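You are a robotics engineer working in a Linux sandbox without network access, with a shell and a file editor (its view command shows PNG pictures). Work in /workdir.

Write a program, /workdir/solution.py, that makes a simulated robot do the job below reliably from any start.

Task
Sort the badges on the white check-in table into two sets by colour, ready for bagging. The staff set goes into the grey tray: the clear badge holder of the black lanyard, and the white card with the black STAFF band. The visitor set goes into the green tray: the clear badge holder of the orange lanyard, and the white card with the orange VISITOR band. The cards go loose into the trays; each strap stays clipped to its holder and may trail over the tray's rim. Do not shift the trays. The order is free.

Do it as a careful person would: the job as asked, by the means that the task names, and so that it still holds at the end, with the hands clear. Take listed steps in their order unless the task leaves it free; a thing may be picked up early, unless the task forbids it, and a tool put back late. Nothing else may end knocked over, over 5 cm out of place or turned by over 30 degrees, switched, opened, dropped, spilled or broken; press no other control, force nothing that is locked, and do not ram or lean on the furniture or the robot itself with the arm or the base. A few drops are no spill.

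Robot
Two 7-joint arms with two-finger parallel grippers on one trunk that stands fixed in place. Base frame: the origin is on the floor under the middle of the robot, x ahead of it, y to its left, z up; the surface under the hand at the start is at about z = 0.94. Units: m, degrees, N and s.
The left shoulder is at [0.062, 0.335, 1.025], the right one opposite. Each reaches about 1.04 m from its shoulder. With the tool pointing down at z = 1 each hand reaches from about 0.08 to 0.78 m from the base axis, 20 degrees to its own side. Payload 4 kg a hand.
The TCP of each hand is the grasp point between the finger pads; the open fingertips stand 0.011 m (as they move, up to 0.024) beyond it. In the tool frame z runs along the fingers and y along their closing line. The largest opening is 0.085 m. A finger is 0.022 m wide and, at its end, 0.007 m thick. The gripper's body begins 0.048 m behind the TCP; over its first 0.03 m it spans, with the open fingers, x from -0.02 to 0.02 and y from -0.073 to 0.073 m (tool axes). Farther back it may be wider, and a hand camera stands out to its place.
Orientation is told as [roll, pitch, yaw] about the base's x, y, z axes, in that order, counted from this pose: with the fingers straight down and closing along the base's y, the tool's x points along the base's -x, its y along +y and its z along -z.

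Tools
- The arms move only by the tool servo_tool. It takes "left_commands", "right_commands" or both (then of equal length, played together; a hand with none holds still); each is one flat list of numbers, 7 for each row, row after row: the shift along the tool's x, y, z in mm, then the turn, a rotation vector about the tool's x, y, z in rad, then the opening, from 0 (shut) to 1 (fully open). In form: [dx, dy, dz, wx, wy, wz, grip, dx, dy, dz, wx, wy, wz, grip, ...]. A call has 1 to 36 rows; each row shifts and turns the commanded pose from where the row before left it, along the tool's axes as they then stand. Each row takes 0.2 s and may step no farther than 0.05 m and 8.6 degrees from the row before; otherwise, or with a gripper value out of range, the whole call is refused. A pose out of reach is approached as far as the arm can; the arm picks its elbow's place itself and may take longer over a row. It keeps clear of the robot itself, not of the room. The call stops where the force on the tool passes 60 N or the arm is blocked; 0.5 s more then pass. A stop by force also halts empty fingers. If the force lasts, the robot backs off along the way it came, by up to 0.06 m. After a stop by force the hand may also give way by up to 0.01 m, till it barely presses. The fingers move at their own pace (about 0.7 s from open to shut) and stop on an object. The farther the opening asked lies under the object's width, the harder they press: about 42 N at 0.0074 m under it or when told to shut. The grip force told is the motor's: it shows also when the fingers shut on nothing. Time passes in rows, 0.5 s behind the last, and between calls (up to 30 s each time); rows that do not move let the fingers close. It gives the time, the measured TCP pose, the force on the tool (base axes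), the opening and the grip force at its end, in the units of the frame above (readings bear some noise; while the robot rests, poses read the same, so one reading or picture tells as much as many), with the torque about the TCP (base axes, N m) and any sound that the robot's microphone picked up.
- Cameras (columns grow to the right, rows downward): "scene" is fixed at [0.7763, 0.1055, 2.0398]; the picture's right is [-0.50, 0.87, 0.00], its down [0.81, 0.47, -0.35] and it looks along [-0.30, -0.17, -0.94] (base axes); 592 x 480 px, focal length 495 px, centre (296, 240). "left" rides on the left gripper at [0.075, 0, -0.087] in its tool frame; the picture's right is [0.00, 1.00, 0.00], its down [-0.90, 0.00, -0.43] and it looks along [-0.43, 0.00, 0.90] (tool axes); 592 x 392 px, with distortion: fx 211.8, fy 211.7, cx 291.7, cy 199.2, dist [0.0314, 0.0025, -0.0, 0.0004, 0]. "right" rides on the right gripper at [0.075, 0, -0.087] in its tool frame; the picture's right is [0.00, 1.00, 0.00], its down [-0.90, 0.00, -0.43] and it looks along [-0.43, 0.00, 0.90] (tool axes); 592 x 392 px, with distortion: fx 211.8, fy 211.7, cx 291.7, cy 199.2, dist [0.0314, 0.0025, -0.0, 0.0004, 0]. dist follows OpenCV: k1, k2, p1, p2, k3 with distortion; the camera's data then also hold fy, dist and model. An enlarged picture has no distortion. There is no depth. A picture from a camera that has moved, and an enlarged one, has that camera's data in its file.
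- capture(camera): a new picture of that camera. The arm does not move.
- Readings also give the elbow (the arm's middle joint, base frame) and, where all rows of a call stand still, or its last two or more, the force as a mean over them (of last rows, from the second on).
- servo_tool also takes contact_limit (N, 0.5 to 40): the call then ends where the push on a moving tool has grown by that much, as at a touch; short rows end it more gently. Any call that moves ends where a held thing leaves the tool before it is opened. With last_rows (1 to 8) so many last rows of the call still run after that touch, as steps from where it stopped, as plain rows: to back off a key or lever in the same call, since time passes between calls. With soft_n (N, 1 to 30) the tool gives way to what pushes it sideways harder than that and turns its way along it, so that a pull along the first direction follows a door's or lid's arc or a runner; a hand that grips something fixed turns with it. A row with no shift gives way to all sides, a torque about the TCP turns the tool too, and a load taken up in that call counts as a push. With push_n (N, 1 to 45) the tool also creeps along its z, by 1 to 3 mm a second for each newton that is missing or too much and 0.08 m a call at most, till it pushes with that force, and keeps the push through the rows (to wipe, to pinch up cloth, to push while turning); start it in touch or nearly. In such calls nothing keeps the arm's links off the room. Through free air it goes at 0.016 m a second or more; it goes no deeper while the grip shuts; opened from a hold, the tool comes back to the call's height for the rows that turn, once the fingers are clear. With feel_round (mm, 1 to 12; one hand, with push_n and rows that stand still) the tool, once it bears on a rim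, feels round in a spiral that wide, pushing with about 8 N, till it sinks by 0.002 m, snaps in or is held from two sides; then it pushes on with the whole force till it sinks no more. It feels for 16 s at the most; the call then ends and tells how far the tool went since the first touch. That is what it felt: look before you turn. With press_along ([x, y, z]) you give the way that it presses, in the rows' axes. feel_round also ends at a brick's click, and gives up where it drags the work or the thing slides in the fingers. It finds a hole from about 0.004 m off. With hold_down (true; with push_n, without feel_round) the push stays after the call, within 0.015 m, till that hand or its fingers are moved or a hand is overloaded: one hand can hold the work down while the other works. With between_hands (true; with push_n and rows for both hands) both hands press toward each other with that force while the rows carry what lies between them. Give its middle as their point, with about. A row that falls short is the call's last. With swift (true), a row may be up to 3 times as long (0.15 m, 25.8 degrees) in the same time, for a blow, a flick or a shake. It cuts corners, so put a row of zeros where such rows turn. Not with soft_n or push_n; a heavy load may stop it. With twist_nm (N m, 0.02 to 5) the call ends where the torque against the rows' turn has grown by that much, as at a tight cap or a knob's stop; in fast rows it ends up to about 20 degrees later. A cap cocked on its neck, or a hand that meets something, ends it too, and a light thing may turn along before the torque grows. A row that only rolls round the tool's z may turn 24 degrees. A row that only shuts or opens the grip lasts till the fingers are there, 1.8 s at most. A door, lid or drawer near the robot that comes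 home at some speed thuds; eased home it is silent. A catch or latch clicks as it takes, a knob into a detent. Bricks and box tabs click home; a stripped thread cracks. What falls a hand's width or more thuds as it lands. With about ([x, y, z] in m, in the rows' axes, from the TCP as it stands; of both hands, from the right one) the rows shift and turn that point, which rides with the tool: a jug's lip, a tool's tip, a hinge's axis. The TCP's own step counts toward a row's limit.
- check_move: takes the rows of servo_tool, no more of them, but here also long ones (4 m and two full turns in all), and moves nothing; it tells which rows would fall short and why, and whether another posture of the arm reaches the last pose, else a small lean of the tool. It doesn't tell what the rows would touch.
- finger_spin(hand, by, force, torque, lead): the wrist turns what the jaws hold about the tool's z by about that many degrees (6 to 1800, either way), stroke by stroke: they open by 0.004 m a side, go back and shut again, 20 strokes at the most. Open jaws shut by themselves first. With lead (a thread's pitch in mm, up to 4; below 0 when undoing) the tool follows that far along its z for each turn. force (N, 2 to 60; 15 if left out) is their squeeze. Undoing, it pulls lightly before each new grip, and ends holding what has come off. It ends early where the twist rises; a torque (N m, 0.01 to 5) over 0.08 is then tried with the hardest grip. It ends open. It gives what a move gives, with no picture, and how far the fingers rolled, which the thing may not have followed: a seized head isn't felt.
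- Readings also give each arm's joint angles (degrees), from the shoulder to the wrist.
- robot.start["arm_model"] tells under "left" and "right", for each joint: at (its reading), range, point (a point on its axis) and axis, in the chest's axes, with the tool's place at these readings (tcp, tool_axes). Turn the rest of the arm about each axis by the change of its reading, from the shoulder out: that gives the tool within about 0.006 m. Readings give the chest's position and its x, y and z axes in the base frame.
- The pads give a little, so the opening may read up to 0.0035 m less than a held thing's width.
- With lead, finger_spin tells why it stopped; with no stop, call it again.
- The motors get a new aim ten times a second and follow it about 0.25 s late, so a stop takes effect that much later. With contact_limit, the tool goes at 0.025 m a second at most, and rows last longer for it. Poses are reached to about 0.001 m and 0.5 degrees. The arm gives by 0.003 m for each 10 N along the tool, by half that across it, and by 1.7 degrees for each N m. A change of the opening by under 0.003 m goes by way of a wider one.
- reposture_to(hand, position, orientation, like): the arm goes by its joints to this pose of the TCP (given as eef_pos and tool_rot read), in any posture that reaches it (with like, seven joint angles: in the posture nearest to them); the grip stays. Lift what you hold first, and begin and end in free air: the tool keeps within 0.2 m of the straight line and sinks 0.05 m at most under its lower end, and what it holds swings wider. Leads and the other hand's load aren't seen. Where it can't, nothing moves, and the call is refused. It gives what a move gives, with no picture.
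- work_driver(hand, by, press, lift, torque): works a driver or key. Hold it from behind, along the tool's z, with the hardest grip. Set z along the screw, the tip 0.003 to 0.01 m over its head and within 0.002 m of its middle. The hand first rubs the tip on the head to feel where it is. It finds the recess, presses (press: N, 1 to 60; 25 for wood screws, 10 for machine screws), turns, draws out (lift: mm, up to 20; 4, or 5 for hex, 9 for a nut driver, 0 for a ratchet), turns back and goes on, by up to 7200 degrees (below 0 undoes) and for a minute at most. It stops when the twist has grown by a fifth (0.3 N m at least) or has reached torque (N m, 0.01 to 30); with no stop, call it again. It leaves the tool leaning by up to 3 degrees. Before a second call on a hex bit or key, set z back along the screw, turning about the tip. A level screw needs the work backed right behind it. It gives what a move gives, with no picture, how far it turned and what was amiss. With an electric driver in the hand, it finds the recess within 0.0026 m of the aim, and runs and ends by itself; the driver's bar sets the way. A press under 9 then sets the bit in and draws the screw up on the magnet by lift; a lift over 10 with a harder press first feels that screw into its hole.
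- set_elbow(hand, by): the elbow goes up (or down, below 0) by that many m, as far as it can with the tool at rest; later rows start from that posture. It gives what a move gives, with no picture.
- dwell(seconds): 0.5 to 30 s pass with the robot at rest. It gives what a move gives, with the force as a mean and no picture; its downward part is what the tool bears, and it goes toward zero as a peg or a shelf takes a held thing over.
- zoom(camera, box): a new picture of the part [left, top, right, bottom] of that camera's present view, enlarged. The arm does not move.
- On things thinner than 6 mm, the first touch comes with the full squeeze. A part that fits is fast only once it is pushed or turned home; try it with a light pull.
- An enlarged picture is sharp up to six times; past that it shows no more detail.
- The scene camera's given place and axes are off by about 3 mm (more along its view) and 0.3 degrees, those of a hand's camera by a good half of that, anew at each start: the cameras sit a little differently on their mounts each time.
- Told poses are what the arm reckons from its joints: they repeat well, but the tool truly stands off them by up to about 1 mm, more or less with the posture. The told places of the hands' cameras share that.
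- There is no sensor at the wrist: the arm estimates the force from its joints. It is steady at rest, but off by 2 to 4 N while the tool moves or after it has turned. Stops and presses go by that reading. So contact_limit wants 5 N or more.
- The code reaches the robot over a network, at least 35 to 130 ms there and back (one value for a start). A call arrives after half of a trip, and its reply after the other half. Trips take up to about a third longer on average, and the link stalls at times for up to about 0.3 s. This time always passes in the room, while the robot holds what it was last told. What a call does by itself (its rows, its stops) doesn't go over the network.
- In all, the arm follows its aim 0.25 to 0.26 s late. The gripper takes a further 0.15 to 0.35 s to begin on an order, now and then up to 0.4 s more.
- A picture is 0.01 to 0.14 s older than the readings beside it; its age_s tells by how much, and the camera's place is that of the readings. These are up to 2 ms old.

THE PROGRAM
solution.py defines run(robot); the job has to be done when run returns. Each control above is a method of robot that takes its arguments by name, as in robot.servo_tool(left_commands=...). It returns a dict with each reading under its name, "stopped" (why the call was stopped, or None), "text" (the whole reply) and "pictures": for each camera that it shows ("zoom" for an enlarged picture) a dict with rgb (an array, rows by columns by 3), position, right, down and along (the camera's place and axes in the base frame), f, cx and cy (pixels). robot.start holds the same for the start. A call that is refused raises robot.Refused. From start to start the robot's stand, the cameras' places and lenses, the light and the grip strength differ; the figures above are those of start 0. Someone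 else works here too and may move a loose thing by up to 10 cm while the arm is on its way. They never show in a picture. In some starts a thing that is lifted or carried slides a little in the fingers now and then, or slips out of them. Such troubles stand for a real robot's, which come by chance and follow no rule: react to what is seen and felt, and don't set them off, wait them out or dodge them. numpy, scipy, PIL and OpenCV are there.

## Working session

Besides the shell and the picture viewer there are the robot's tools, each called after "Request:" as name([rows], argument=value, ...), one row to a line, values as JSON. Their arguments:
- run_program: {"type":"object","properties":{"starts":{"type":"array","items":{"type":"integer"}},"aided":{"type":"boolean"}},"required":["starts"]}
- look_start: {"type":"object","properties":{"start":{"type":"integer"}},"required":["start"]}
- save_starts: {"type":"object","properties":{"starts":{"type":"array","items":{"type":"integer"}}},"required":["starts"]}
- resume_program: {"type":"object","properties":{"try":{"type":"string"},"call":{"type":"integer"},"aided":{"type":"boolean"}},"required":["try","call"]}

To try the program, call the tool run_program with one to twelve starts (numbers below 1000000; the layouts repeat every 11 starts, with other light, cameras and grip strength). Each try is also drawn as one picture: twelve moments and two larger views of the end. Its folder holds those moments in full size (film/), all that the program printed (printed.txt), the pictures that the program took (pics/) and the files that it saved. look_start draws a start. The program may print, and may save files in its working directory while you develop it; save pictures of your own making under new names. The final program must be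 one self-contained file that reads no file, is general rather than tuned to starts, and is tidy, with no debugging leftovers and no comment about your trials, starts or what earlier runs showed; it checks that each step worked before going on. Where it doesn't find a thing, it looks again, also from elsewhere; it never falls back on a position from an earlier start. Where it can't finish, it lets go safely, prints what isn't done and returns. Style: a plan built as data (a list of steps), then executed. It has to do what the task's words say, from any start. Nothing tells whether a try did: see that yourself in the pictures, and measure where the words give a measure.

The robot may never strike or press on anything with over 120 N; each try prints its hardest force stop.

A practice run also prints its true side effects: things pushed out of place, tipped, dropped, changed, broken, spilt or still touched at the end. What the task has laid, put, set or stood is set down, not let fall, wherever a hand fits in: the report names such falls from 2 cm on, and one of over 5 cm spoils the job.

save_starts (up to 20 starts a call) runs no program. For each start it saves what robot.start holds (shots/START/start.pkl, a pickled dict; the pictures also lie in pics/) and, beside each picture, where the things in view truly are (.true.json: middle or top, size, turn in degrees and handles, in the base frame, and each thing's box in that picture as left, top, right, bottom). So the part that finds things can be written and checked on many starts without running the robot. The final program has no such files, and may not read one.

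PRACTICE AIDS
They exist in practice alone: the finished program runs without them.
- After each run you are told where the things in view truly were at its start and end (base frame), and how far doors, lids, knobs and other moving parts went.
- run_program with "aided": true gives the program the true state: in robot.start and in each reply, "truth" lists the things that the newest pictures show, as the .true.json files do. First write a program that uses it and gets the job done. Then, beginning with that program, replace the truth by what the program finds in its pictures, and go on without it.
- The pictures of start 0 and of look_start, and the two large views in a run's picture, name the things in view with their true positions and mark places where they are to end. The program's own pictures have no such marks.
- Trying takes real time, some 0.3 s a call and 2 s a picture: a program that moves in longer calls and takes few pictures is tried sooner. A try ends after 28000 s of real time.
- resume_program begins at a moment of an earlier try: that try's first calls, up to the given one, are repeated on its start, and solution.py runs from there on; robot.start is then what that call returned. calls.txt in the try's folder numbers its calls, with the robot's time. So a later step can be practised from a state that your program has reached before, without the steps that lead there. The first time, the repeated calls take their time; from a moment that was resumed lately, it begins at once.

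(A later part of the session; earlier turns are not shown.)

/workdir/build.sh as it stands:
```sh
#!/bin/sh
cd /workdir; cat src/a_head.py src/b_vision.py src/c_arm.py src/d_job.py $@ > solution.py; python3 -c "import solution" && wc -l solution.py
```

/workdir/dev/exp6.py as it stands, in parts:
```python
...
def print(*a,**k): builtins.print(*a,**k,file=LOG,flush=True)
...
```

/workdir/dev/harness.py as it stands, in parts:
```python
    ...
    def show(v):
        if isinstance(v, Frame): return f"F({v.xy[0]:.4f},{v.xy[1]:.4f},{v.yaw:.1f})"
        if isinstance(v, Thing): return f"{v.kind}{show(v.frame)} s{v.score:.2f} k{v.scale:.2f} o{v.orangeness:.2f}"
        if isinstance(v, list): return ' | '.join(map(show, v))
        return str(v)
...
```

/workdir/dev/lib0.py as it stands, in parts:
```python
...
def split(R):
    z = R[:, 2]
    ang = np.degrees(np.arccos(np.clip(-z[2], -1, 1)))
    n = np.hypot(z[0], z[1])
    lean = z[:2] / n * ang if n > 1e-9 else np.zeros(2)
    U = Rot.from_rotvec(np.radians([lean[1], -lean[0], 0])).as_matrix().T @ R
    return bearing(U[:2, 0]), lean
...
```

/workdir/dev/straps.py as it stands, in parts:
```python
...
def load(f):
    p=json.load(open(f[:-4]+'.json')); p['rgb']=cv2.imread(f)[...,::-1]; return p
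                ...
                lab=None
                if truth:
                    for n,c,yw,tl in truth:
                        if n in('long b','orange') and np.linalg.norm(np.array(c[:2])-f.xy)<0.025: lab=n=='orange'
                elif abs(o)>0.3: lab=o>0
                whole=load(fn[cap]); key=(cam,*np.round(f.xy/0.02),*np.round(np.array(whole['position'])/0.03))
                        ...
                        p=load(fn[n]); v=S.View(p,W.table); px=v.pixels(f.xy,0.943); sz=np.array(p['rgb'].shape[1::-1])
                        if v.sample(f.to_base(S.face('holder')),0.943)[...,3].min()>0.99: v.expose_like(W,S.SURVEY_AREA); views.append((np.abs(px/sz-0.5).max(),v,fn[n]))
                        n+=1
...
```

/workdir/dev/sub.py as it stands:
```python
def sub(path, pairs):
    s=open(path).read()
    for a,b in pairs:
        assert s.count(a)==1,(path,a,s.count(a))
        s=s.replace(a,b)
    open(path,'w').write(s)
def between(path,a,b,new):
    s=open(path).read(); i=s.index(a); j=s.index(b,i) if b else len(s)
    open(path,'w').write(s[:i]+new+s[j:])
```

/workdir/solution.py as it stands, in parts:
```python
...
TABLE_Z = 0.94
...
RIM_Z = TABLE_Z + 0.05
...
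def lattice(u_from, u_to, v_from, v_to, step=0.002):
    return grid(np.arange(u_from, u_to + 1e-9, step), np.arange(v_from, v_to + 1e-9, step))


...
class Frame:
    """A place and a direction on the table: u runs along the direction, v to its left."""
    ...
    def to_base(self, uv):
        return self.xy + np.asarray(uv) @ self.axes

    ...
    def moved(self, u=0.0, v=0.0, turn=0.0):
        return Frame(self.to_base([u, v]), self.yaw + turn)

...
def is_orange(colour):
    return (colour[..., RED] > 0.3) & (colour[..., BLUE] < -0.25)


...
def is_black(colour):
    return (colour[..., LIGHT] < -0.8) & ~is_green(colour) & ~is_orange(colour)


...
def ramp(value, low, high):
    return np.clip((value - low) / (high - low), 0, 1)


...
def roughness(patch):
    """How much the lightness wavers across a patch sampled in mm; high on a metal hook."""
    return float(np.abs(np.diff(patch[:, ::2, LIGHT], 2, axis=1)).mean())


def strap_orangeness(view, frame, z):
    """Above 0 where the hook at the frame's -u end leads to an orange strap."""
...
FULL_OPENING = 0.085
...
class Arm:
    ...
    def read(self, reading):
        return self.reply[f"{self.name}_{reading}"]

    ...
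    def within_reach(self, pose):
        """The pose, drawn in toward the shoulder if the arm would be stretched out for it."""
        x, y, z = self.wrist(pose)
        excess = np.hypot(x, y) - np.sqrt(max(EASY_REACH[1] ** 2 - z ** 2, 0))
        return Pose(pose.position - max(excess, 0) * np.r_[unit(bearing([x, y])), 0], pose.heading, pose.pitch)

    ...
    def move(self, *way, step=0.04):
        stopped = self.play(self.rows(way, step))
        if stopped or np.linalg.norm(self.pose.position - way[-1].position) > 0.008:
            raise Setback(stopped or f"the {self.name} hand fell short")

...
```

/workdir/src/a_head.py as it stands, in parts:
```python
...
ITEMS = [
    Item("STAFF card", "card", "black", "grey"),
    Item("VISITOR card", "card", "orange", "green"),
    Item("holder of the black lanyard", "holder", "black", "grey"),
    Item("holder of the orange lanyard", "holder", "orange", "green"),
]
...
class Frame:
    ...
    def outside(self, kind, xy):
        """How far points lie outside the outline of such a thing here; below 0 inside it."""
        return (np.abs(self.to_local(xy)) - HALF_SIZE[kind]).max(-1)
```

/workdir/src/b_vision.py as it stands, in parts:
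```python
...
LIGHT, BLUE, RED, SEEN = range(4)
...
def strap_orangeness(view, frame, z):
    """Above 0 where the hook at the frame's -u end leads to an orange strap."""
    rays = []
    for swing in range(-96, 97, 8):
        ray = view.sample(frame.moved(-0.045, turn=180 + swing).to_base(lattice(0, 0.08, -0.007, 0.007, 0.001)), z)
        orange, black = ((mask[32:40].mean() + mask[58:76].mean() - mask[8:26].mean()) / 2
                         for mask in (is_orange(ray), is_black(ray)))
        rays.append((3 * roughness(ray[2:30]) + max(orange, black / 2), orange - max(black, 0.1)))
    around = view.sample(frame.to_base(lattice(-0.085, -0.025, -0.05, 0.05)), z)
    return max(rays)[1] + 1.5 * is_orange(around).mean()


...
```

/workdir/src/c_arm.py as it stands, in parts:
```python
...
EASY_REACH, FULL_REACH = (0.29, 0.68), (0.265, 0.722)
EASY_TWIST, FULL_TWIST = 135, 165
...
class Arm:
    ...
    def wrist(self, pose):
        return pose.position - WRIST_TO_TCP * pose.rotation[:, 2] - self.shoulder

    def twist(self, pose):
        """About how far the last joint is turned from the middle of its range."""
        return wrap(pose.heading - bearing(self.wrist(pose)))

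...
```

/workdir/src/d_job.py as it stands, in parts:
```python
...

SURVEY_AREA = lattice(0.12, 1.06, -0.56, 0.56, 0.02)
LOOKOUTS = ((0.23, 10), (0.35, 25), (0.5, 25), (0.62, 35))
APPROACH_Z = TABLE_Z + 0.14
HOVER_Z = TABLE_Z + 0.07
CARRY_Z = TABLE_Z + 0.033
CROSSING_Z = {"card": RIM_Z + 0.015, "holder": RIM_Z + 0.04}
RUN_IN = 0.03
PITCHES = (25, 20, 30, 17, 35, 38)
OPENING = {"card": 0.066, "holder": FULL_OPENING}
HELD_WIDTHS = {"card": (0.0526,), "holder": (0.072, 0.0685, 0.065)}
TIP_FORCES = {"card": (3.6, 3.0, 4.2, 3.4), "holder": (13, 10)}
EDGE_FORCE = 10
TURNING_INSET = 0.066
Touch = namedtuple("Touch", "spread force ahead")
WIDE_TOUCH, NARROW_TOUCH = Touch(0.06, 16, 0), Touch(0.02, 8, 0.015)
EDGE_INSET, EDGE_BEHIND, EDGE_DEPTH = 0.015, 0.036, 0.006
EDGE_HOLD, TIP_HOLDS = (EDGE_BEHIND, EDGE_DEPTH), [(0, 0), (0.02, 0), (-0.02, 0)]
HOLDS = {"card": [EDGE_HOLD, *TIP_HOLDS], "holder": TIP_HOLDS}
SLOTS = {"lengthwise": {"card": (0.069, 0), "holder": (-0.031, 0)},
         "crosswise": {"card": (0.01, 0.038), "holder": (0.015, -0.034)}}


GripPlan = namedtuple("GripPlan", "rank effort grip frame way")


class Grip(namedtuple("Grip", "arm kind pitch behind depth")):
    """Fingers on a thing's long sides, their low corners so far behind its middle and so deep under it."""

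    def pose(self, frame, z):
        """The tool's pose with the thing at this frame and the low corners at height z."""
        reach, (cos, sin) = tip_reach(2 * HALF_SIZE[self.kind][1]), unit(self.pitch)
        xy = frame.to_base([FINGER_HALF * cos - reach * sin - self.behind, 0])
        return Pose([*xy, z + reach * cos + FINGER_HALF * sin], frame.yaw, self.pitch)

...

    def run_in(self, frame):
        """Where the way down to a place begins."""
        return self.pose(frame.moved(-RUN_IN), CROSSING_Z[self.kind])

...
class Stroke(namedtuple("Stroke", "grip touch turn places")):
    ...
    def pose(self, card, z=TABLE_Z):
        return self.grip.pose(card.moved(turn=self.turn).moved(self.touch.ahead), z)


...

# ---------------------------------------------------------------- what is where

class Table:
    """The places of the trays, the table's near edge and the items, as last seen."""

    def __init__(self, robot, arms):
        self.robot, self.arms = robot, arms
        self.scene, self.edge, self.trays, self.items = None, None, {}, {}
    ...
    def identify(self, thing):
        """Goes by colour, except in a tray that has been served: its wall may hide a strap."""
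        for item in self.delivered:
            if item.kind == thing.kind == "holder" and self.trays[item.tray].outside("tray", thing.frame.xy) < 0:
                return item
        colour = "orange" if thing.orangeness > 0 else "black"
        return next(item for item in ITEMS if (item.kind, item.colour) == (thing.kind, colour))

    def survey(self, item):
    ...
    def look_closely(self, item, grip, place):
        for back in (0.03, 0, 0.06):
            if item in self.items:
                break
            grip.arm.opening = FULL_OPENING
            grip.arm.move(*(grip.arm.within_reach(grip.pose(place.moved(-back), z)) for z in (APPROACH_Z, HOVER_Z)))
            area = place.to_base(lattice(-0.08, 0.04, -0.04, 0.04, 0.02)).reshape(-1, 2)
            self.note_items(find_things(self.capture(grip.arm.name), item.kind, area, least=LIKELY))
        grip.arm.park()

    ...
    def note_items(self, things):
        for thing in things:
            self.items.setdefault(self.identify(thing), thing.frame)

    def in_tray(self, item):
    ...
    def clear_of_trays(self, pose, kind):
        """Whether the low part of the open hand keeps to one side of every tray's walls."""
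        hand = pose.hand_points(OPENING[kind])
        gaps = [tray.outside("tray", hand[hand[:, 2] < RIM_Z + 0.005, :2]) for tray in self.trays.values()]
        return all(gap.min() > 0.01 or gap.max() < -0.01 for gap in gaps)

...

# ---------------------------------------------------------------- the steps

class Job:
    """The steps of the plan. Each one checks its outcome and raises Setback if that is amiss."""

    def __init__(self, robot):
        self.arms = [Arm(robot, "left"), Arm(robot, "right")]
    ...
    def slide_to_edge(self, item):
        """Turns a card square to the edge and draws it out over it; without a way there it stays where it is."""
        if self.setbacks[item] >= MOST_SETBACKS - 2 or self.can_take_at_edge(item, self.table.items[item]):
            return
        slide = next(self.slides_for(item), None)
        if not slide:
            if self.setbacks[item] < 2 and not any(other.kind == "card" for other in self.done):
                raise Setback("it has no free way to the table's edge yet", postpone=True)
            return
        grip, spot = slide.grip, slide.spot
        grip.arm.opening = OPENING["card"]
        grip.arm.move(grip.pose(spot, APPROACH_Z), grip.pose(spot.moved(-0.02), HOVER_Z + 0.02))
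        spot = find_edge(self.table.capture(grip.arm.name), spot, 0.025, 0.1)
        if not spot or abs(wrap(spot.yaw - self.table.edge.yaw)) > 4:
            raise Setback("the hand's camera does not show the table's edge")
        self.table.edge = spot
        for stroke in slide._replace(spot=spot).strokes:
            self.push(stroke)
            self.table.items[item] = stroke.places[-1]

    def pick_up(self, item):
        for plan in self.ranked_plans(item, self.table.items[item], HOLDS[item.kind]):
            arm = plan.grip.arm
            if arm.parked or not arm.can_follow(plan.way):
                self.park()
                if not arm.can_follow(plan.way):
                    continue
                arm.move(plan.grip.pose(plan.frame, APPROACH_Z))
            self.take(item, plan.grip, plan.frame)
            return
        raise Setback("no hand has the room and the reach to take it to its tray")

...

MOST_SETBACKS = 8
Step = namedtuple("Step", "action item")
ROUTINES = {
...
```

View /workdir/viz/s.png

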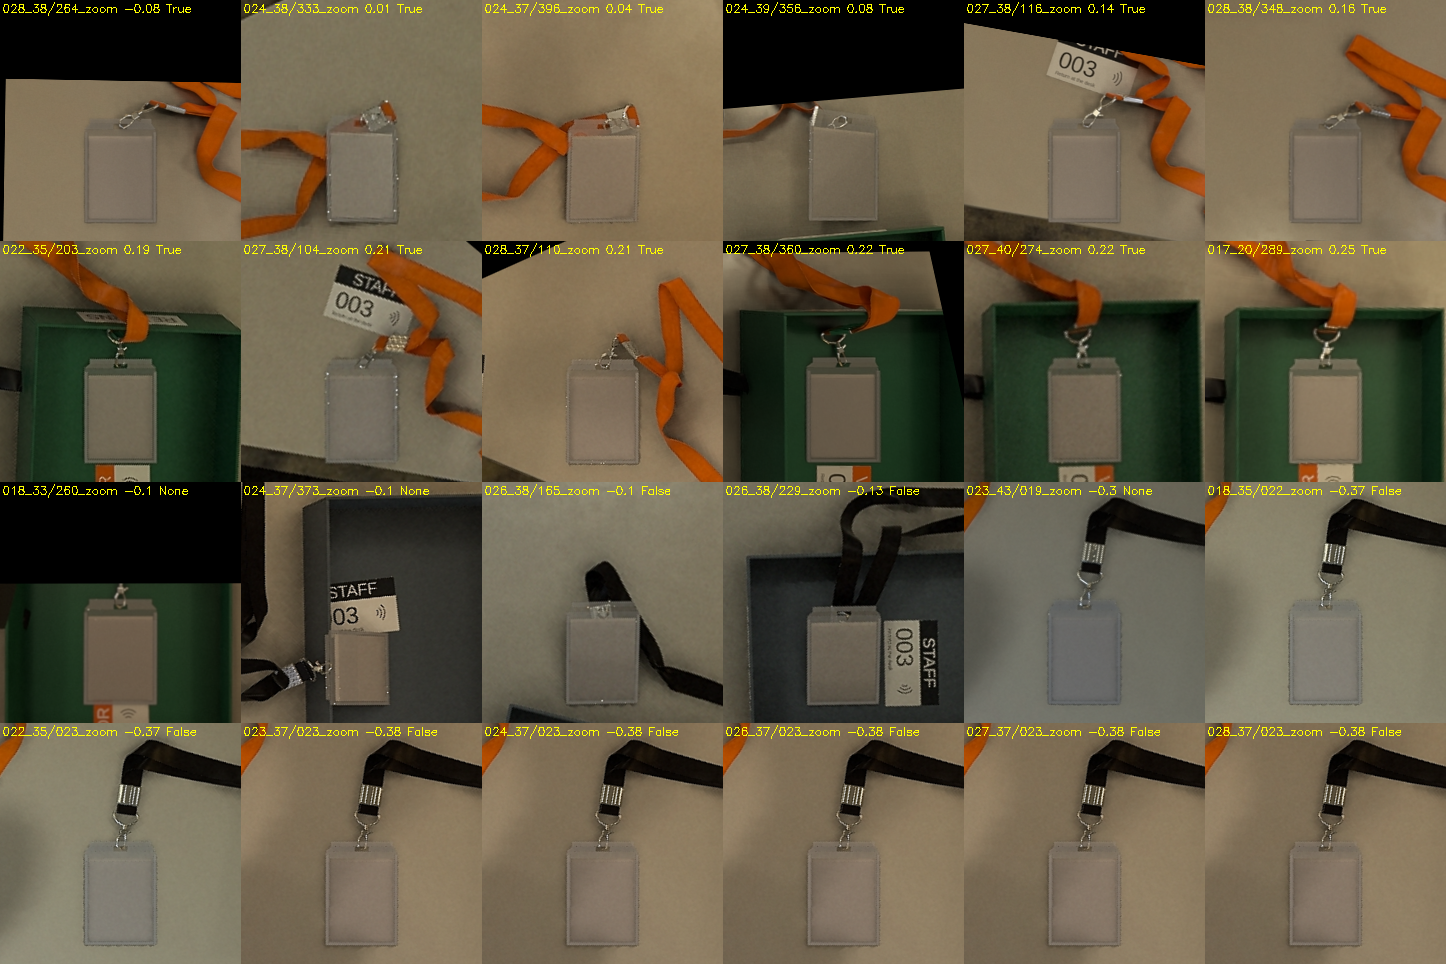

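```bash
cd /workdir && cat > dev/straps2.py <<'EOF'
import pickle,numpy as np,cv2,sys
sys.path.insert(0,'/workdir')
from solution import *
import solution as S
D=pickle.load(open('/tmp/straps.pkl','rb'))
class V:
    def __init__(s,top): s.top=top.astype(np.float32)
    def sample(s,xy,z):
        w=((xy-[-0.17,-0.12])*1000)[...,::-1].astype(np.float32); return cv2.remap(s.top,np.ascontiguousarray(w),None,1)
def parts(view,frame=Frame([0,0],0),z=0):
    rays=[]
    for swing in range(-96, 97, 8):
        ray = view.sample(frame.moved(-0.045, turn=180 + swing).to_base(lattice(0, 0.08, -0.007, 0.007, 0.001)), z)
        orange, black = ((mask[32:40].mean() + mask[58:76].mean() - mask[8:26].mean()) / 2 for mask in (is_orange(ray), is_black(ray)))
        rays.append((3 * roughness(ray[2:30]) + max(orange, black / 2), orange - black))
    around = view.sample(frame.to_base(lattice(-0.09, -0.025, -0.05, 0.05)), z)
    return max(rays)[1], is_orange(around).mean(), is_black(around).mean()
if __name__=='__main__':
  for d in D:
    d['p']=parts(V(d['top'])); r,o,b=d['p']
    d['n']=r+0.4*(ramp(o,0,0.02)-ramp(b,0,0.02)) if len(sys.argv)<2 else S.strap_orangeness(V(d['top']),Frame([0,0],0),0)
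  for tray in (0,1):
    for lab in (True,False,None):
        E=sorted([d for d in D if d['lab']==lab and d['tray']==tray],key=lambda d:d['n']*(1 if lab else -1))
        print(tray,lab,len(E))
        for d in E[:7]: print('   ',d['id'],d['o'],round(d['n'],2),np.round(d['p'],3))
EOF
python3 dev/straps2.py
```

```text
0 True 65
    028_38/264_zoom -0.08 -0.09 [0.087 0.009 0.018]
    027_38/116_zoom 0.14 0.09 [0.033 0.011 0.008]
    024_39/356_zoom 0.08 0.24 [0.098 0.014 0.007]
    026_38/234_left 0.45 0.32 [0.531 0.01  0.162]
    028_38/348_zoom 0.16 0.44 [0.235 0.014 0.004]
    024_39/657_zoom 0.28 0.45 [0.455 0.055 0.031]
    024_38/333_zoom 0.01 0.51 [0.113 0.055 0.   ]
0 False 53
    017_22/023_zoom -0.59 -0.7 [-0.304  0.     0.028]
    018_31/019_zoom -0.62 -0.71 [-0.308  0.     0.027]
    023_38/017_zoom -0.62 -0.74 [-0.335  0.     0.026]
    024_38/017_zoom -0.62 -0.74 [-0.335  0.     0.026]
    026_38/017_zoom -0.62 -0.74 [-0.335  0.     0.026]
    027_38/017_zoom -0.62 -0.74 [-0.335  0.     0.026]
    028_38/017_zoom -0.62 -0.74 [-0.335  0.     0.026]
0 None 1
    023_43/019_zoom -0.3 -0.7 [-0.296  0.     0.027]
1 True 45
    027_38/278_zoom 0.29 0.14 [0.287 0.012 0.053]
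    027_40/274_zoom 0.22 0.14 [0.212 0.017 0.043]
    023_43/205_zoom 0.46 0.17 [0.169 0.031 0.029]
    017_20/289_zoom 0.25 0.25 [0.25  0.024 0.059]
    026_38/269_zoom 0.48 0.26 [0.449 0.011 0.036]
    023_38/203_zoom 0.32 0.31 [0.307 0.021 0.05 ]
    017_22/275_zoom 0.33 0.34 [0.344 0.084 0.039]
1 False 51
    026_38/165_zoom -0.1 -0.26 [0.135 0.    0.2  ]
    026_38/229_zoom -0.13 -0.61 [-0.206  0.     0.643]
    018_32/168_zoom -0.76 -0.69 [-0.289  0.     0.214]
    018_29/177_zoom -0.75 -0.76 [-0.364  0.     0.239]
    027_37/346_zoom -0.41 -0.81 [-0.406  0.     0.2  ]
    018_33/250_zoom -0.43 -0.83 [-0.43   0.     0.402]
    028_37/260_zoom -0.45 -0.85 [-0.454  0.     0.188]
1 None 2
    018_33/260_zoom -0.1 -0.02 [0.013 0.    0.002]
    024_37/373_zoom -0.1 -0.42 [-0.042  0.001  0.351]
```

```bash
cd /workdir && cat dev/sub.py && python3 - <<'EOF'
from dev.sub import sub, between
sub('src/b_vision.py','''    """Above 0 where the hook at the frame's -u end leads to an orange strap."""''','''    """Above 0 where the hook at the frame's -u end leads to an orange strap, near 0 where that does not show."""''')
sub('src/b_vision.py','''        orange, black = ((mask[32:40].mean() + mask[58:76].mean() - mask[8:26].mean()) / 2
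                         for mask in (is_orange(ray), is_black(ray)))
        rays.append((3 * roughness(ray[2:30]) + max(orange, black / 2), orange - max(black, 0.1)))
    around = view.sample(frame.to_base(lattice(-0.085, -0.025, -0.05, 0.05)), z)
    return max(rays)[1] + 1.5 * is_orange(around).mean()
''','''        orange, black = (max(mask[32:40].mean() + mask[58:76].mean() - mask[8:26].mean(), 0) / 2
                         for mask in (is_orange(ray), is_black(ray)))
        rays.append((3 * roughness(ray[2:30]) + max(orange, black / 2), orange - black))
    around = view.sample(frame.to_base(lattice(-0.085, -0.025, -0.045, 0.045)), z)
    return max(rays)[1] + 0.4 * ramp(is_orange(around).mean(), 0.001, 0.008) - 0.2 * ramp(around[..., SEEN].mean(), 0.7, 0.9)
''')
sub('src/d_job.py','''        colour = "orange" if thing.orangeness > 0 else "black"
        return next(item for item in ITEMS if (item.kind, item.colour) == (thing.kind, colour))
''','''        colour = None if abs(thing.orangeness) < 0.08 else "orange" if thing.orangeness > 0 else "black"
        return next((item for item in ITEMS if (item.kind, item.colour) == (thing.kind, colour)), None)
''')
sub('src/d_job.py','''        for thing in things:
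            self.items.setdefault(self.identify(thing), thing.frame)
''','''        """A thing that is seen again from elsewhere keeps its name."""
        for thing in things:
            item = self.identify(thing)
            if item and all(place.outside(other.kind, thing.frame.xy) > 0
                            for other, place in self.items.items() if other.kind == item.kind):
                self.items.setdefault(item, thing.frame)
''')
EOF
./build.sh; python3 dev/straps2.py new
```

```text
def sub(path, pairs):
    s=open(path).read()
    for a,b in pairs:
        assert s.count(a)==1,(path,a,s.count(a))
        s=s.replace(a,b)
    open(path,'w').write(s)
def between(path,a,b,new):
    s=open(path).read(); i=s.index(a); j=s.index(b,i) if b else len(s)
    open(path,'w').write(s[:i]+new+s[j:])
1097 solution.py
0 True 65
    027_38/116_zoom 0.14 -0.03 [0.033 0.011 0.008]
    024_39/356_zoom 0.08 0.02 [0.098 0.014 0.007]
    028_38/264_zoom -0.08 0.1 [0.087 0.009 0.018]
    024_38/333_zoom 0.01 0.1 [0.113 0.055 0.   ]
    028_38/348_zoom 0.16 0.18 [0.235 0.014 0.004]
    024_37/396_zoom 0.04 0.19 [0.141 0.096 0.001]
    028_37/110_zoom 0.21 0.21 [0.28  0.037 0.005]
0 False 53
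    017_22/023_zoom -0.59 -0.3 [-0.304  0.     0.028]
    018_31/019_zoom -0.62 -0.31 [-0.308  0.     0.027]
    023_38/017_zoom -0.62 -0.34 [-0.335  0.     0.026]
    024_38/017_zoom -0.62 -0.34 [-0.335  0.     0.026]
    026_38/017_zoom -0.62 -0.34 [-0.335  0.     0.026]
    027_38/017_zoom -0.62 -0.34 [-0.335  0.     0.026]
    028_38/017_zoom -0.62 -0.34 [-0.335  0.     0.026]
0 None 1
    023_43/019_zoom -0.3 -0.3 [-0.296  0.     0.027]
1 True 45
    023_43/205_zoom 0.46 0.19 [0.169 0.031 0.029]
    027_40/274_zoom 0.22 0.22 [0.212 0.017 0.043]
    017_20/289_zoom 0.25 0.26 [0.25  0.024 0.059]
    027_38/278_zoom 0.29 0.29 [0.287 0.012 0.053]
    023_38/203_zoom 0.32 0.32 [0.307 0.021 0.05 ]
    027_38/360_zoom 0.22 0.33 [0.438 0.027 0.06 ]
    018_28/210_zoom 0.37 0.38 [0.391 0.022 0.02 ]
1 False 51
    026_38/165_zoom -0.1 -0.1 [0.135 0.    0.2  ]
    026_38/229_zoom -0.13 -0.21 [-0.206  0.     0.643]
    018_32/168_zoom -0.76 -0.29 [-0.289  0.     0.214]
    018_29/177_zoom -0.75 -0.36 [-0.364  0.     0.239]
    027_37/346_zoom -0.41 -0.41 [-0.406  0.     0.2  ]
    018_33/250_zoom -0.43 -0.43 [-0.43   0.     0.402]
    028_37/260_zoom -0.45 -0.45 [-0.454  0.     0.188]
1 None 2
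    018_33/260_zoom -0.1 -0.1 [0.013 0.    0.002]
    024_37/373_zoom -0.1 -0.1 [-0.042  0.001  0.351]Traceback (most recent call last):
  File "<stdin>", line 2, in <module>
TypeError: sub() takes 2 positional arguments but 3 were given
```

```bash
cd /workdir && python3 - <<'EOF'
from dev.sub import sub, between
sub('src/b_vision.py',[('''    """Above 0 where the hook at the frame's -u end leads to an orange strap."""''','''    """Above 0 where the hook at the frame's -u end leads to an orange strap, near 0 where that does not show."""'''),
('''        orange, black = ((mask[32:40].mean() + mask[58:76].mean() - mask[8:26].mean()) / 2
                         for mask in (is_orange(ray), is_black(ray)))
        rays.append((3 * roughness(ray[2:30]) + max(orange, black / 2), orange - max(black, 0.1)))
    around = view.sample(frame.to_base(lattice(-0.085, -0.025, -0.05, 0.05)), z)
    return max(rays)[1] + 1.5 * is_orange(around).mean()
''','''        orange, black = (max(mask[32:40].mean() + mask[58:76].mean() - mask[8:26].mean(), 0) / 2
                         for mask in (is_orange(ray), is_black(ray)))
        rays.append((3 * roughness(ray[2:30]) + max(orange, black / 2), orange - black))
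    around = view.sample(frame.to_base(lattice(-0.085, -0.025, -0.045, 0.045)), z)
    orange_near, in_view = ramp(is_orange(around).mean(), 0.001, 0.008), ramp(around[..., SEEN].mean(), 0.7, 0.9)
    return max(rays)[1] + 0.4 * orange_near - 0.2 * in_view
''')])
sub('src/d_job.py',[('''        colour = "orange" if thing.orangeness > 0 else "black"
        return next(item for item in ITEMS if (item.kind, item.colour) == (thing.kind, colour))
''','''        if abs(thing.orangeness) < 0.08:
            return None
        colour = "orange" if thing.orangeness > 0 else "black"
        return next(item for item in ITEMS if (item.kind, item.colour) == (thing.kind, colour))
'''),('''        for thing in things:
            self.items.setdefault(self.identify(thing), thing.frame)
''','''        """A thing that is seen again from elsewhere keeps its name."""
        for thing in things:
            item = self.identify(thing)
            if item and all(place.outside(other.kind, thing.frame.xy) > 0
                            for other, place in self.items.items() if other.kind == item.kind):
                self.items.setdefault(item, thing.frame)
''')])
EOF
./build.sh; python3 dev/straps2.py new; grep -ho "cardF([^)]*) s[0-9.]* k[0-9.]* o[-0-9.]*" runs/0{17,18,22,23,24,26,27,28}_*/log.txt | awk '{print $4}' | sed 's/o//' | sort -n | uniq -c | tr '\n' ' ' | tr -s ' '
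```

```text
1104 solution.py
0 True 65
    027_38/116_zoom 0.14 0.23 [0.033 0.011 0.008]
    028_38/264_zoom -0.08 0.29 [0.087 0.009 0.018]
    024_38/333_zoom 0.01 0.31 [0.113 0.055 0.   ]
    024_37/396_zoom 0.04 0.34 [0.141 0.096 0.001]
    024_39/356_zoom 0.08 0.43 [0.098 0.014 0.007]
    028_38/348_zoom 0.16 0.44 [0.235 0.014 0.004]
    026_37/310_zoom 0.31 0.44 [0.239 0.108 0.001]
0 False 53
    017_22/023_zoom -0.59 -0.5 [-0.304  0.     0.028]
    018_31/019_zoom -0.62 -0.51 [-0.308  0.     0.027]
    023_38/017_zoom -0.62 -0.54 [-0.335  0.     0.026]
    024_38/017_zoom -0.62 -0.54 [-0.335  0.     0.026]
    026_38/017_zoom -0.62 -0.54 [-0.335  0.     0.026]
    027_38/017_zoom -0.62 -0.54 [-0.335  0.     0.026]
    028_38/017_zoom -0.62 -0.54 [-0.335  0.     0.026]
0 None 1
    023_43/019_zoom -0.3 -0.5 [-0.296  0.     0.027]
1 True 45
    027_40/274_zoom 0.22 0.07 [0.212 0.017 0.043]
    027_38/278_zoom 0.29 0.15 [0.287 0.012 0.053]
    023_43/205_zoom 0.46 0.37 [0.169 0.031 0.029]
    018_28/210_zoom 0.37 0.41 [0.391 0.022 0.02 ]
    017_20/289_zoom 0.25 0.45 [0.25  0.024 0.059]
    023_38/203_zoom 0.32 0.45 [0.307 0.021 0.05 ]
    017_22/275_zoom 0.33 0.54 [0.344 0.084 0.039]
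1 False 51
    026_38/165_zoom -0.1 -0.2 [0.135 0.    0.2  ]
    026_38/229_zoom -0.13 -0.41 [-0.206  0.     0.643]
    018_32/168_zoom -0.76 -0.49 [-0.289  0.     0.214]
    018_29/177_zoom -0.75 -0.56 [-0.364  0.     0.239]
    027_37/346_zoom -0.41 -0.61 [-0.406  0.     0.2  ]
    018_33/250_zoom -0.43 -0.63 [-0.43   0.     0.402]
    028_37/260_zoom -0.45 -0.65 [-0.454  0.     0.188]
1 None 2
    018_33/260_zoom -0.1 -0.03 [0.013 0.    0.002]
    024_37/373_zoom -0.1 -0.24 [-0.042  0.001  0.351]
 2 -0.24 25 -0.23 31 -0.22 66 -0.21 65 -0.20 67 -0.19 23 -0.18 15 -0.17 4 -0.16 3 -0.15 1 -0.12 1 -0.05 2 0.11 1 0.18 5 0.26 11 0.27 7 0.28 4 0.29 4 0.30 13 0.31 16 0.32 10 0.33 4 0.34 12 0.35 21 0.36 22 0.37 17 0.38 26 0.39 19 0.40 16 0.41 8 0.42 14 0.43 15 0.44 23 0.45 17 0.46 16 0.47 14 0.48 8 0.49 1 0.50 1 0.51 1 0.52 1 0.53 
```

```bash
cd /workdir && sed -i 's/lattice(-0.085, -0.025, -0.045, 0.045)/lattice(-0.095, -0.025, -0.045, 0.045)/' src/b_vision.py && ./build.sh && python3 dev/straps2.py new | cut -c1-60 | awk '/^[01]/{n=0} n++<4'; grep -o "cardF([^)]*) s[0-9.]* k[0-9.]* o\(-0.05\|0.11\|0.18\|-0.12\)" runs/0{17,18,22,23,24,26,27,28}_*/log.txt; grep "things_in" runs/028_start38/log.txt | cut -c1-330 | head -8
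```

```text
1104 solution.py
0 True 65
    027_38/116_zoom 0.14 0.23 [0.033 0.011 0.008]
    028_38/264_zoom -0.08 0.29 [0.087 0.009 0.018]
    024_38/333_zoom 0.01 0.31 [0.113 0.055 0.   ]
0 False 53
    017_22/023_zoom -0.59 -0.5 [-0.304  0.     0.028]
    018_31/019_zoom -0.62 -0.51 [-0.308  0.     0.027]
    023_38/017_zoom -0.62 -0.54 [-0.335  0.     0.026]
0 None 1
    023_43/019_zoom -0.3 -0.5 [-0.296  0.     0.027]
1 True 45
    023_43/205_zoom 0.46 0.37 [0.169 0.031 0.029]
    027_40/274_zoom 0.22 0.41 [0.212 0.017 0.043]
    017_20/289_zoom 0.25 0.45 [0.25  0.024 0.059]
1 False 51
    026_38/165_zoom -0.1 -0.2 [0.135 0.    0.2  ]
    026_38/229_zoom -0.13 -0.41 [-0.206  0.     0.643]
    018_32/168_zoom -0.76 -0.49 [-0.289  0.     0.214]
1 None 2
    018_33/260_zoom -0.1 0.0 [0.013 0.    0.002]
    024_37/373_zoom -0.1 -0.24 [-0.042  0.001  0.351]
runs/023_start43/log.txt:cardF(0.3919,0.2714,-90.2) s0.63 k1.00 o0.11
runs/023_start43/log.txt:cardF(0.3919,0.2714,-90.1) s0.63 k1.00 o0.11
runs/027_start37/log.txt:cardF(0.3482,0.0217,-77.5) s0.68 k0.99 o-0.05
runs/027_start38/log.txt:cardF(0.3890,0.3435,-82.1) s0.70 k1.00 o0.18
runs/027_start38/log.txt:cardF(0.4656,0.0988,-99.1) s0.60 k1.00 o-0.12
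      things_in ['scene'] -> cardF(0.3883,0.1443,-90.2) s1.00 k0.99 o-0.23 | cardF(0.3886,0.2635,-90.2) s1.00 k0.99 o0.36 | holderF(0.3327,0.0149,-179.8) s0.93 k1.01 o0.85 | holderF(0.5730,-0.2448,-81.0) s0.82 k1.00 o-0.62
      things_in ['scene'] -> cardF(0.4589,0.1777,-85.3) s1.00 k0.99 o-0.21 | cardF(0.4286,0.3327,-107.6) s1.00 k0.99 o0.34 | holderF(0.3973,0.0691,-179.0) s0.83 k0.99 o0.49
      things_in ['scene'] -> cardF(0.3386,0.1699,-11.0) s1.00 k0.99 o-0.22 | cardF(0.4286,0.3326,-107.6) s1.00 k0.99 o0.33 | holderF(0.3972,0.0691,-178.6) s0.86 k1.00 o0.50
      things_in ['scene'] -> cardF(0.8794,-0.0911,-0.7) s1.00 k1.00 o-0.20 | cardF(0.4287,0.3326,-107.5) s1.00 k0.99 o0.34 | holderF(0.3971,0.0690,-178.9) s0.87 k1.00 o0.49
      things_in ['scene'] -> cardF(0.8794,-0.0910,-0.7) s1.00 k1.00 o-0.20 | cardF(0.8446,0.2157,179.7) s1.00 k0.99 o0.39 | holderF(0.3973,0.0691,-178.5) s0.84 k1.00 o0.49
      things_in ['left'] -> holderF(0.3974,0.0765,-178.8) s0.97 k1.00 o-0.08
      things_in ['scene'] -> cardF(0.8794,-0.0910,-0.7) s1.00 k1.00 o-0.21 | cardF(0.8447,0.2154,-179.6) s0.90 k1.00 o0.39 | holderF(0.3974,0.0690,-178.8) s0.81 k0.99 o0.49
      things_in ['left'] -> holderF(0.3974,0.0767,-178.8) s0.97 k1.00 o-0.06
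```

```bash
cd /workdir && sed -e "s/holderF/cardF/; s/S.face('holder')/S.face('card')/; s#/tmp/straps.pkl#/tmp/cards.pkl#; s/if truth:/if False:/; s/elif abs(o)>0.3/elif True/" dev/straps.py > dev/cards.py && python3 dev/cards.py && python3 - <<'EOF'
import sys; sys.path[:0]=['/workdir','/workdir/dev']
from straps2 import *
C=pickle.load(open('/tmp/cards.pkl','rb'))
for d in C:
    band=V(d['top']).sample(lattice(-0.04, 0.04, 0.01, 0.024),0)
    d['n']=is_orange(band).mean()-is_black(band).mean(); d['m']=np.median(band,(0,1))
for lab in (True,False):
    E=sorted([d for d in C if d['lab']==lab],key=lambda d:d['n']*(1 if lab else -1)); print(lab,len(E))
    for d in E[:8]+E[-1:]: print('  ',d['id'],d['s'],d['o'],round(d['n'],2),np.round(d['m'],2))
EOF
```

```text
skip /workdir/runs/025_start39 400 507
228
True 116
   027_38/338_zoom 0.75 0.39 0.16 [-0.93 -0.86  0.49  1.  ]
   023_43/015_zoom 0.63 0.11 0.34 [ 0.16 -0.26  0.26  1.  ]
   027_38/123_zoom 0.7 0.18 0.57 [-0.22 -0.32  0.34  1.  ]
   018_28/213_zoom 0.62 0.3 0.62 [-0.61 -0.58  0.41  1.  ]
   018_33/292_zoom 0.61 0.43 0.62 [-0.7  -0.78  0.48  1.  ]
   024_36/337_zoom 1.0 0.37 0.65 [-0.36 -0.58  0.44  1.  ]
   023_36/015_zoom 1.0 0.26 0.67 [-0.08 -0.45  0.39  1.  ]
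   024_36/015_zoom 1.0 0.26 0.67 [-0.08 -0.45  0.39  1.  ]
   022_35/135_zoom 0.8 0.48 0.91 [-0.72 -1.19  0.58  1.  ]
False 112
   027_37/188_zoom 0.88 -0.17 0.04 [-0.95  0.08 -0.02  1.  ]
   018_32/020_zoom 0.64 -0.16 0.0 [-0.06  0.   -0.01  1.  ]
   027_41/110_zoom 0.78 -0.19 -0.03 [-0.36  0.04 -0.04  1.  ]
   027_38/126_zoom 0.56 -0.16 -0.04 [-0.89  0.03 -0.01  1.  ]
   028_41/110_zoom 0.84 -0.18 -0.04 [-0.37  0.05 -0.03  1.  ]
   027_38/191_zoom 0.65 -0.15 -0.05 [-0.86 -0.07  0.    1.  ]
   027_37/109_zoom 0.68 -0.05 -0.07 [-1.11 -0.07  0.07  1.  ]
   027_38/137_zoom 0.79 -0.16 -0.14 [-0.84 -0.01 -0.02  1.  ]
   028_37/172_zoom 0.98 -0.21 -0.89 [-1.55  0.15 -0.07  1.  ]
```

```bash
cd /workdir && ls runs/026_start37 runs/024_start37; cat dev/drop.py; for r in runs/024_* runs/026_*; do echo $r; cut -c1-200 $r/printed.txt; done; python3 -m pyflakes --version; python3 -m pycodestyle --version
```

```text
runs/024_start37:
calls.txt
film
film.png
log.txt
pics
printed.txt
solution.py

runs/026_start37:
calls.txt
film
film.png
log.txt
pics
printed.txt
solution.py


_carry, _convey = Job.carry, Job.convey
def _make():
    state = {}
    def convey(self, *way, step=0.025):
        arm = self.grip.arm
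        if 'rng' not in state:
            state['rng'] = np.random.default_rng(int(np.asarray(arm.robot.start['pictures']['scene']['rgb']).sum()) + 1)
        key = (arm.name, self.grip.kind)
        if key not in state:
            state[key] = state['rng'].uniform(0.7, 1.2) if self.grip.kind == 'holder' else -1
        if 0 <= state[key] < 1:
            rows = arm.rows(way, step); n = max(1, int(len(rows) * state[key])); state[key] = -1
            cmd = list(arm.commands(rows[:n + 1]).values())[0]
            cmd[-1] = cmd[-8] = min(1, (arm.opening + 0.012) / FULL_OPENING)
            arm.reply = arm.robot.servo_tool(**{arm.name + '_commands': cmd[:252]})
            arm.set_jaws(arm.opening)
            raise Setback(f"TEST DROP at {np.round(self.grip.held_at.xy, 3)} z {arm.pose.position[2]}")
        state[key] -= 1
        _convey(self, *way, step=step)
    Job.convey = convey
_make()
runs/024_start36
STAFF card, carry: TEST DROP at [ 0.674 -0.137] z 1.0273
STAFF card, slide_to_edge: it has no free way to the table's edge
VISITOR card, carry: TEST DROP at [0.363 0.16 ] z 0.9962
STAFF card, slide_to_edge: it has no free way to the table's edge
holder of the black lanyard, carry: TEST DROP at [ 0.703 -0.211] z 1.0488
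holder of the black lanyard, locate: it, its tray or the table's edge is nowhere to be seen
holder of the black lanyard, locate: it, its tray or the table's edge is nowhere to be seen
holder of the black lanyard, locate: it, its tray or the table's edge is nowhere to be seen
holder of the black lanyard, locate: it, its tray or the table's edge is nowhere to be seen
holder of the black lanyard, locate: it, its tray or the table's edge is nowhere to be seen
holder of the black lanyard, locate: it, its tray or the table's edge is nowhere to be seen
holder of the orange lanyard, carry: TEST DROP at [0.281 0.02 ] z 0.9919
Not done: the holder of the black lanyard is not in the grey tray.
runs/024_start37
STAFF card, carry: TEST DROP at [ 0.707 -0.181] z 1.028
VISITOR card, carry: TEST DROP at [0.38  0.131] z 0.9958
holder of the black lanyard, carry: TEST DROP at [ 0.701 -0.253] z 1.0494
holder of the black lanyard, locate: it, its tray or the table's edge is nowhere to be seen
holder of the orange lanyard, carry: TEST DROP at [0.402 0.111] z 0.9919
holder of the orange lanyard, pick_up: it is no longer where it was seen
holder of the orange lanyard, pick_up: it is no longer where it was seen
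holder of the orange lanyard, pick_up: it is no longer where it was seen
holder of the orange lanyard, pick_up: it is no longer where it was seen
holder of the orange lanyard, pick_up: it is no longer where it was seen
runs/024_start38
STAFF card, carry: TEST DROP at [ 0.742 -0.088] z 1.0279
STAFF card, slide_to_edge: it has no free way to the table's edge
VISITOR card, carry: TEST DROP at [0.581 0.212] z 1.028
STAFF card, slide_to_edge: it has no free way to the table's edge
holder of the black lanyard, carry: TEST DROP at [ 0.61  -0.199] z 0.9921
holder of the orange lanyard, carry: TEST DROP at [0.489 0.183] z 0.9929
runs/024_start39
STAFF card, carry: TEST DROP at [ 0.515 -0.101] z 0.9975
VISITOR card, carry: TEST DROP at [0.383 0.159] z 0.9962
holder of the black lanyard, carry: TEST DROP at [ 0.543 -0.201] z 0.9914
holder of the orange lanyard, carry: TEST DROP at [0.519 0.169] z 1.0487
holder of the orange lanyard, pick_up: the fingers got no hold of it
holder of the orange lanyard, locate: it, its tray or the table's edge is nowhere to be seen
holder of the orange lanyard, pick_up: the fingers got no hold of it
holder of the orange lanyard, pick_up: the fingers got no hold of it
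holder of the orange lanyard, pick_up: the fingers got no hold of it
holder of the orange lanyard, locate: it, its tray or the table's edge is nowhere to be seen
Not done: the holder of the orange lanyard is not in the green tray.
runs/026_start37
holder of the black lanyard, carry: TEST DROP at [ 0.635 -0.248] z 1.0494
holder of the black lanyard, locate: it, its tray or the table's edge is nowhere to be seen
holder of the orange lanyard, carry: TEST DROP at [0.407 0.119] z 0.9914
runs/026_start38
holder of the black lanyard, carry: TEST DROP at [ 0.737 -0.16 ] z 1.0497
holder of the orange lanyard, carry: TEST DROP at [0.571 0.215] z 1.0474
runs/026_start39
holder of the black lanyard, carry: TEST DROP at [ 0.581 -0.201] z 1.0345
holder of the orange lanyard, carry: TEST DROP at [0.419 0.166] z 0.9918
python3.13: No module named pyflakes
python3.13: No module named pycodestyle
```

```bash
cd /workdir && cp -r src dev/src_v3 && python3 - <<'EOF'
from dev.sub import sub, between
between('src/d_job.py','SURVEY_AREA =','class Grip(','''APPROACH_Z = TABLE_Z + 0.14
HOVER_Z = TABLE_Z + 0.07
CARRY_Z = TABLE_Z + 0.033
CROSSING_Z = {"card": RIM_Z + 0.015, "holder": RIM_Z + 0.04}
RUN_IN = 0.03
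PITCHES = (25, 20, 30, 17, 35, 38)
OPENING = {"card": 0.066, "holder": FULL_OPENING}
HELD_WIDTHS = {"card": (0.0526,), "holder": (0.072, 0.0685, 0.065)}

# Holds as (behind, depth) with their forces: deep past the table's edge, or with the tips on the table.
EDGE_HOLD, EDGE_FORCE = (0.036, 0.006), 10
TIP_HOLDS = [(0, 0), (0.02, 0), (-0.02, 0)]
TIP_FORCES = {"card": (3.6, 3.0, 4.2, 3.4), "holder": (13, 10)}
HOLDS = {"card": [EDGE_HOLD, *TIP_HOLDS], "holder": TIP_HOLDS}

# How far a card's middle lies inside the table's edge when it is turned and when it is taken.
TURNING_INSET, EDGE_INSET = 0.066, 0.015

# Places in a tray, from its middle, by the way it is entered.
SLOTS = {"lengthwise": {"card": (0.069, 0), "holder": (-0.031, 0)},
         "crosswise": {"card": (0.01, 0.038), "holder": (0.015, -0.034)}}

GripPlan = namedtuple("GripPlan", "rank effort grip frame way")
Touch = namedtuple("Touch", "spread force ahead")
WIDE_TOUCH, NARROW_TOUCH = Touch(0.06, 16, 0), Touch(0.02, 8, 0.015)


''')
sub('src/d_job.py',[
('''# ---------------------------------------------------------------- what is where

''','''# ---------------------------------------------------------------- what is where

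SURVEY_AREA = lattice(0.12, 1.06, -0.56, 0.56, 0.02)
LOOKOUTS = ((0.23, 10), (0.35, 25), (0.5, 25), (0.62, 35))


'''),
('''# ---------------------------------------------------------------- the steps

''','''# ---------------------------------------------------------------- the steps

MOST_SETBACKS = 8


'''),
('MOST_SETBACKS = 8\nStep =','Step ='),
('''    def run_in(self, frame):
''','''    def approach(self, frame):
        return self.arm.within_reach(self.pose(frame, APPROACH_Z))

    def run_in(self, frame):
'''),
('arm.move(plan.grip.pose(plan.frame, APPROACH_Z))','arm.move(plan.grip.approach(plan.frame))'),
('grip.arm.move(grip.pose(spot, APPROACH_Z), grip.pose(spot.moved(-0.02), HOVER_Z + 0.02))','grip.arm.move(grip.approach(spot), grip.arm.within_reach(grip.pose(spot.moved(-0.02), HOVER_Z + 0.02)))'),
('''            grip.arm.move(*(grip.arm.within_reach(grip.pose(place.moved(-back), z)) for z in (APPROACH_Z, HOVER_Z)))
''','''            stand = place.moved(-back)
            grip.arm.move(grip.approach(stand), grip.arm.within_reach(grip.pose(stand, HOVER_Z)))
'''),
])
EOF
./build.sh; cat > dev/lint.py <<'EOF'
import ast,re,collections
s=open('/workdir/solution.py').read(); t=ast.parse(s); L=s.split('\n')
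words=collections.Counter(re.findall(r'\w+',s))
for n in ast.walk(t):
    names=[]
    if isinstance(n,(ast.FunctionDef,ast.ClassDef)): names=[n.name]
    elif isinstance(n,(ast.Import,ast.ImportFrom)): names=[a.asname or a.name for a in n.names]
    elif isinstance(n,ast.Name) and isinstance(n.ctx,ast.Store): names=[n.id]
    elif isinstance(n,ast.Attribute) and isinstance(n.ctx,ast.Store): names=[n.attr]
    for x in names:
        if words[x]<2 and not x.startswith('_'): print('unused',x,n.lineno)
    if isinstance(n,ast.FunctionDef):
        loads={m.id for m in ast.walk(n) if isinstance(m,ast.Name) and isinstance(m.ctx,ast.Load)}
        for x in [a.arg for a in n.args.args]+[m.id for m in ast.walk(n) if isinstance(m,ast.Name) and isinstance(m.ctx,ast.Store)]:
            if x not in loads and x not in('_','self'): print('unused local',x,n.name)
for i,l in enumerate(L):
    if len(l)>120: print('long',i+1,len(l),l.strip())
    if re.match(r'(def|class) ',l) and not(L[i-1]=='' and (L[i-2]=='' or L[i-2].startswith('# ---'))): print('blank',i+1)
    if l.startswith('# ---') and not(L[i-1]==L[i-2]==''!=L[i-3]): print('section',i+1)
EOF
python3 dev/lint.py
```

```text
1116 solution.py
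unused run 1100
long 453 123 y = np.interp(z, [-0.1, -0.078, -0.04, -0.015, 0], [0.042, 0.073, 0.073, opening / 2 + 0.012, opening / 2 + 0.007])
long 509 121 return {f"{self.name}_commands": [float(value) for row in rows for value in (*row, self.opening / FULL_OPENING)]}
long 523 126 reach = np.interp([np.linalg.norm(self.wrist(pose)) for pose in poses], sorted(EASY_REACH + FULL_REACH), [1, 0, 0, 1])
long 837 127 return (inmost < -0.013 if grip.depth else inmost > 0.02) and self.clear_of_trays(grip.pose(frame, TABLE_Z), grip.kind)
```

```bash
cd /workdir && python3 - <<'EOF'
from dev.sub import sub, between
sub('src/c_arm.py',[
('''        y = np.interp(z, [-0.1, -0.078, -0.04, -0.015, 0], [0.042, 0.073, 0.073, opening / 2 + 0.012, opening / 2 + 0.007])
''','''        y = np.interp(z, [-0.1, -0.078, -0.04, -0.015, 0],
                      [0.042, 0.073, 0.073, opening / 2 + 0.012, opening / 2 + 0.007])
'''),
('''        return {f"{self.name}_commands": [float(value) for row in rows for value in (*row, self.opening / FULL_OPENING)]}
''','''        jaws = self.opening / FULL_OPENING
        return {f"{self.name}_commands": [float(value) for row in rows for value in (*row, jaws)]}
'''),
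('''        reach = np.interp([np.linalg.norm(self.wrist(pose)) for pose in poses], sorted(EASY_REACH + FULL_REACH), [1, 0, 0, 1])
        return max(reach.max(), ramp(max(abs(self.twist(pose)) for pose in poses), EASY_TWIST, FULL_TWIST))
''','''        reaches = [np.linalg.norm(self.wrist(pose)) for pose in poses]
        return max(np.interp(reaches, sorted(EASY_REACH + FULL_REACH), [1, 0, 0, 1]).max(),
                   ramp(max(abs(self.twist(pose)) for pose in poses), EASY_TWIST, FULL_TWIST))
''')])
sub('src/d_job.py',[('''        return (inmost < -0.013 if grip.depth else inmost > 0.02) and self.clear_of_trays(grip.pose(frame, TABLE_Z), grip.kind)
''','''        lands_well = inmost < -0.013 if grip.depth else inmost > 0.02
        return lands_well and self.clear_of_trays(grip.pose(frame, TABLE_Z), grip.kind)
''')])
EOF
./build.sh; python3 dev/lint.py; md5sum solution.py
```

```text
1120 solution.py
unused run 1104
65a31957d963a858b213e5ce674ee969  solution.py
```

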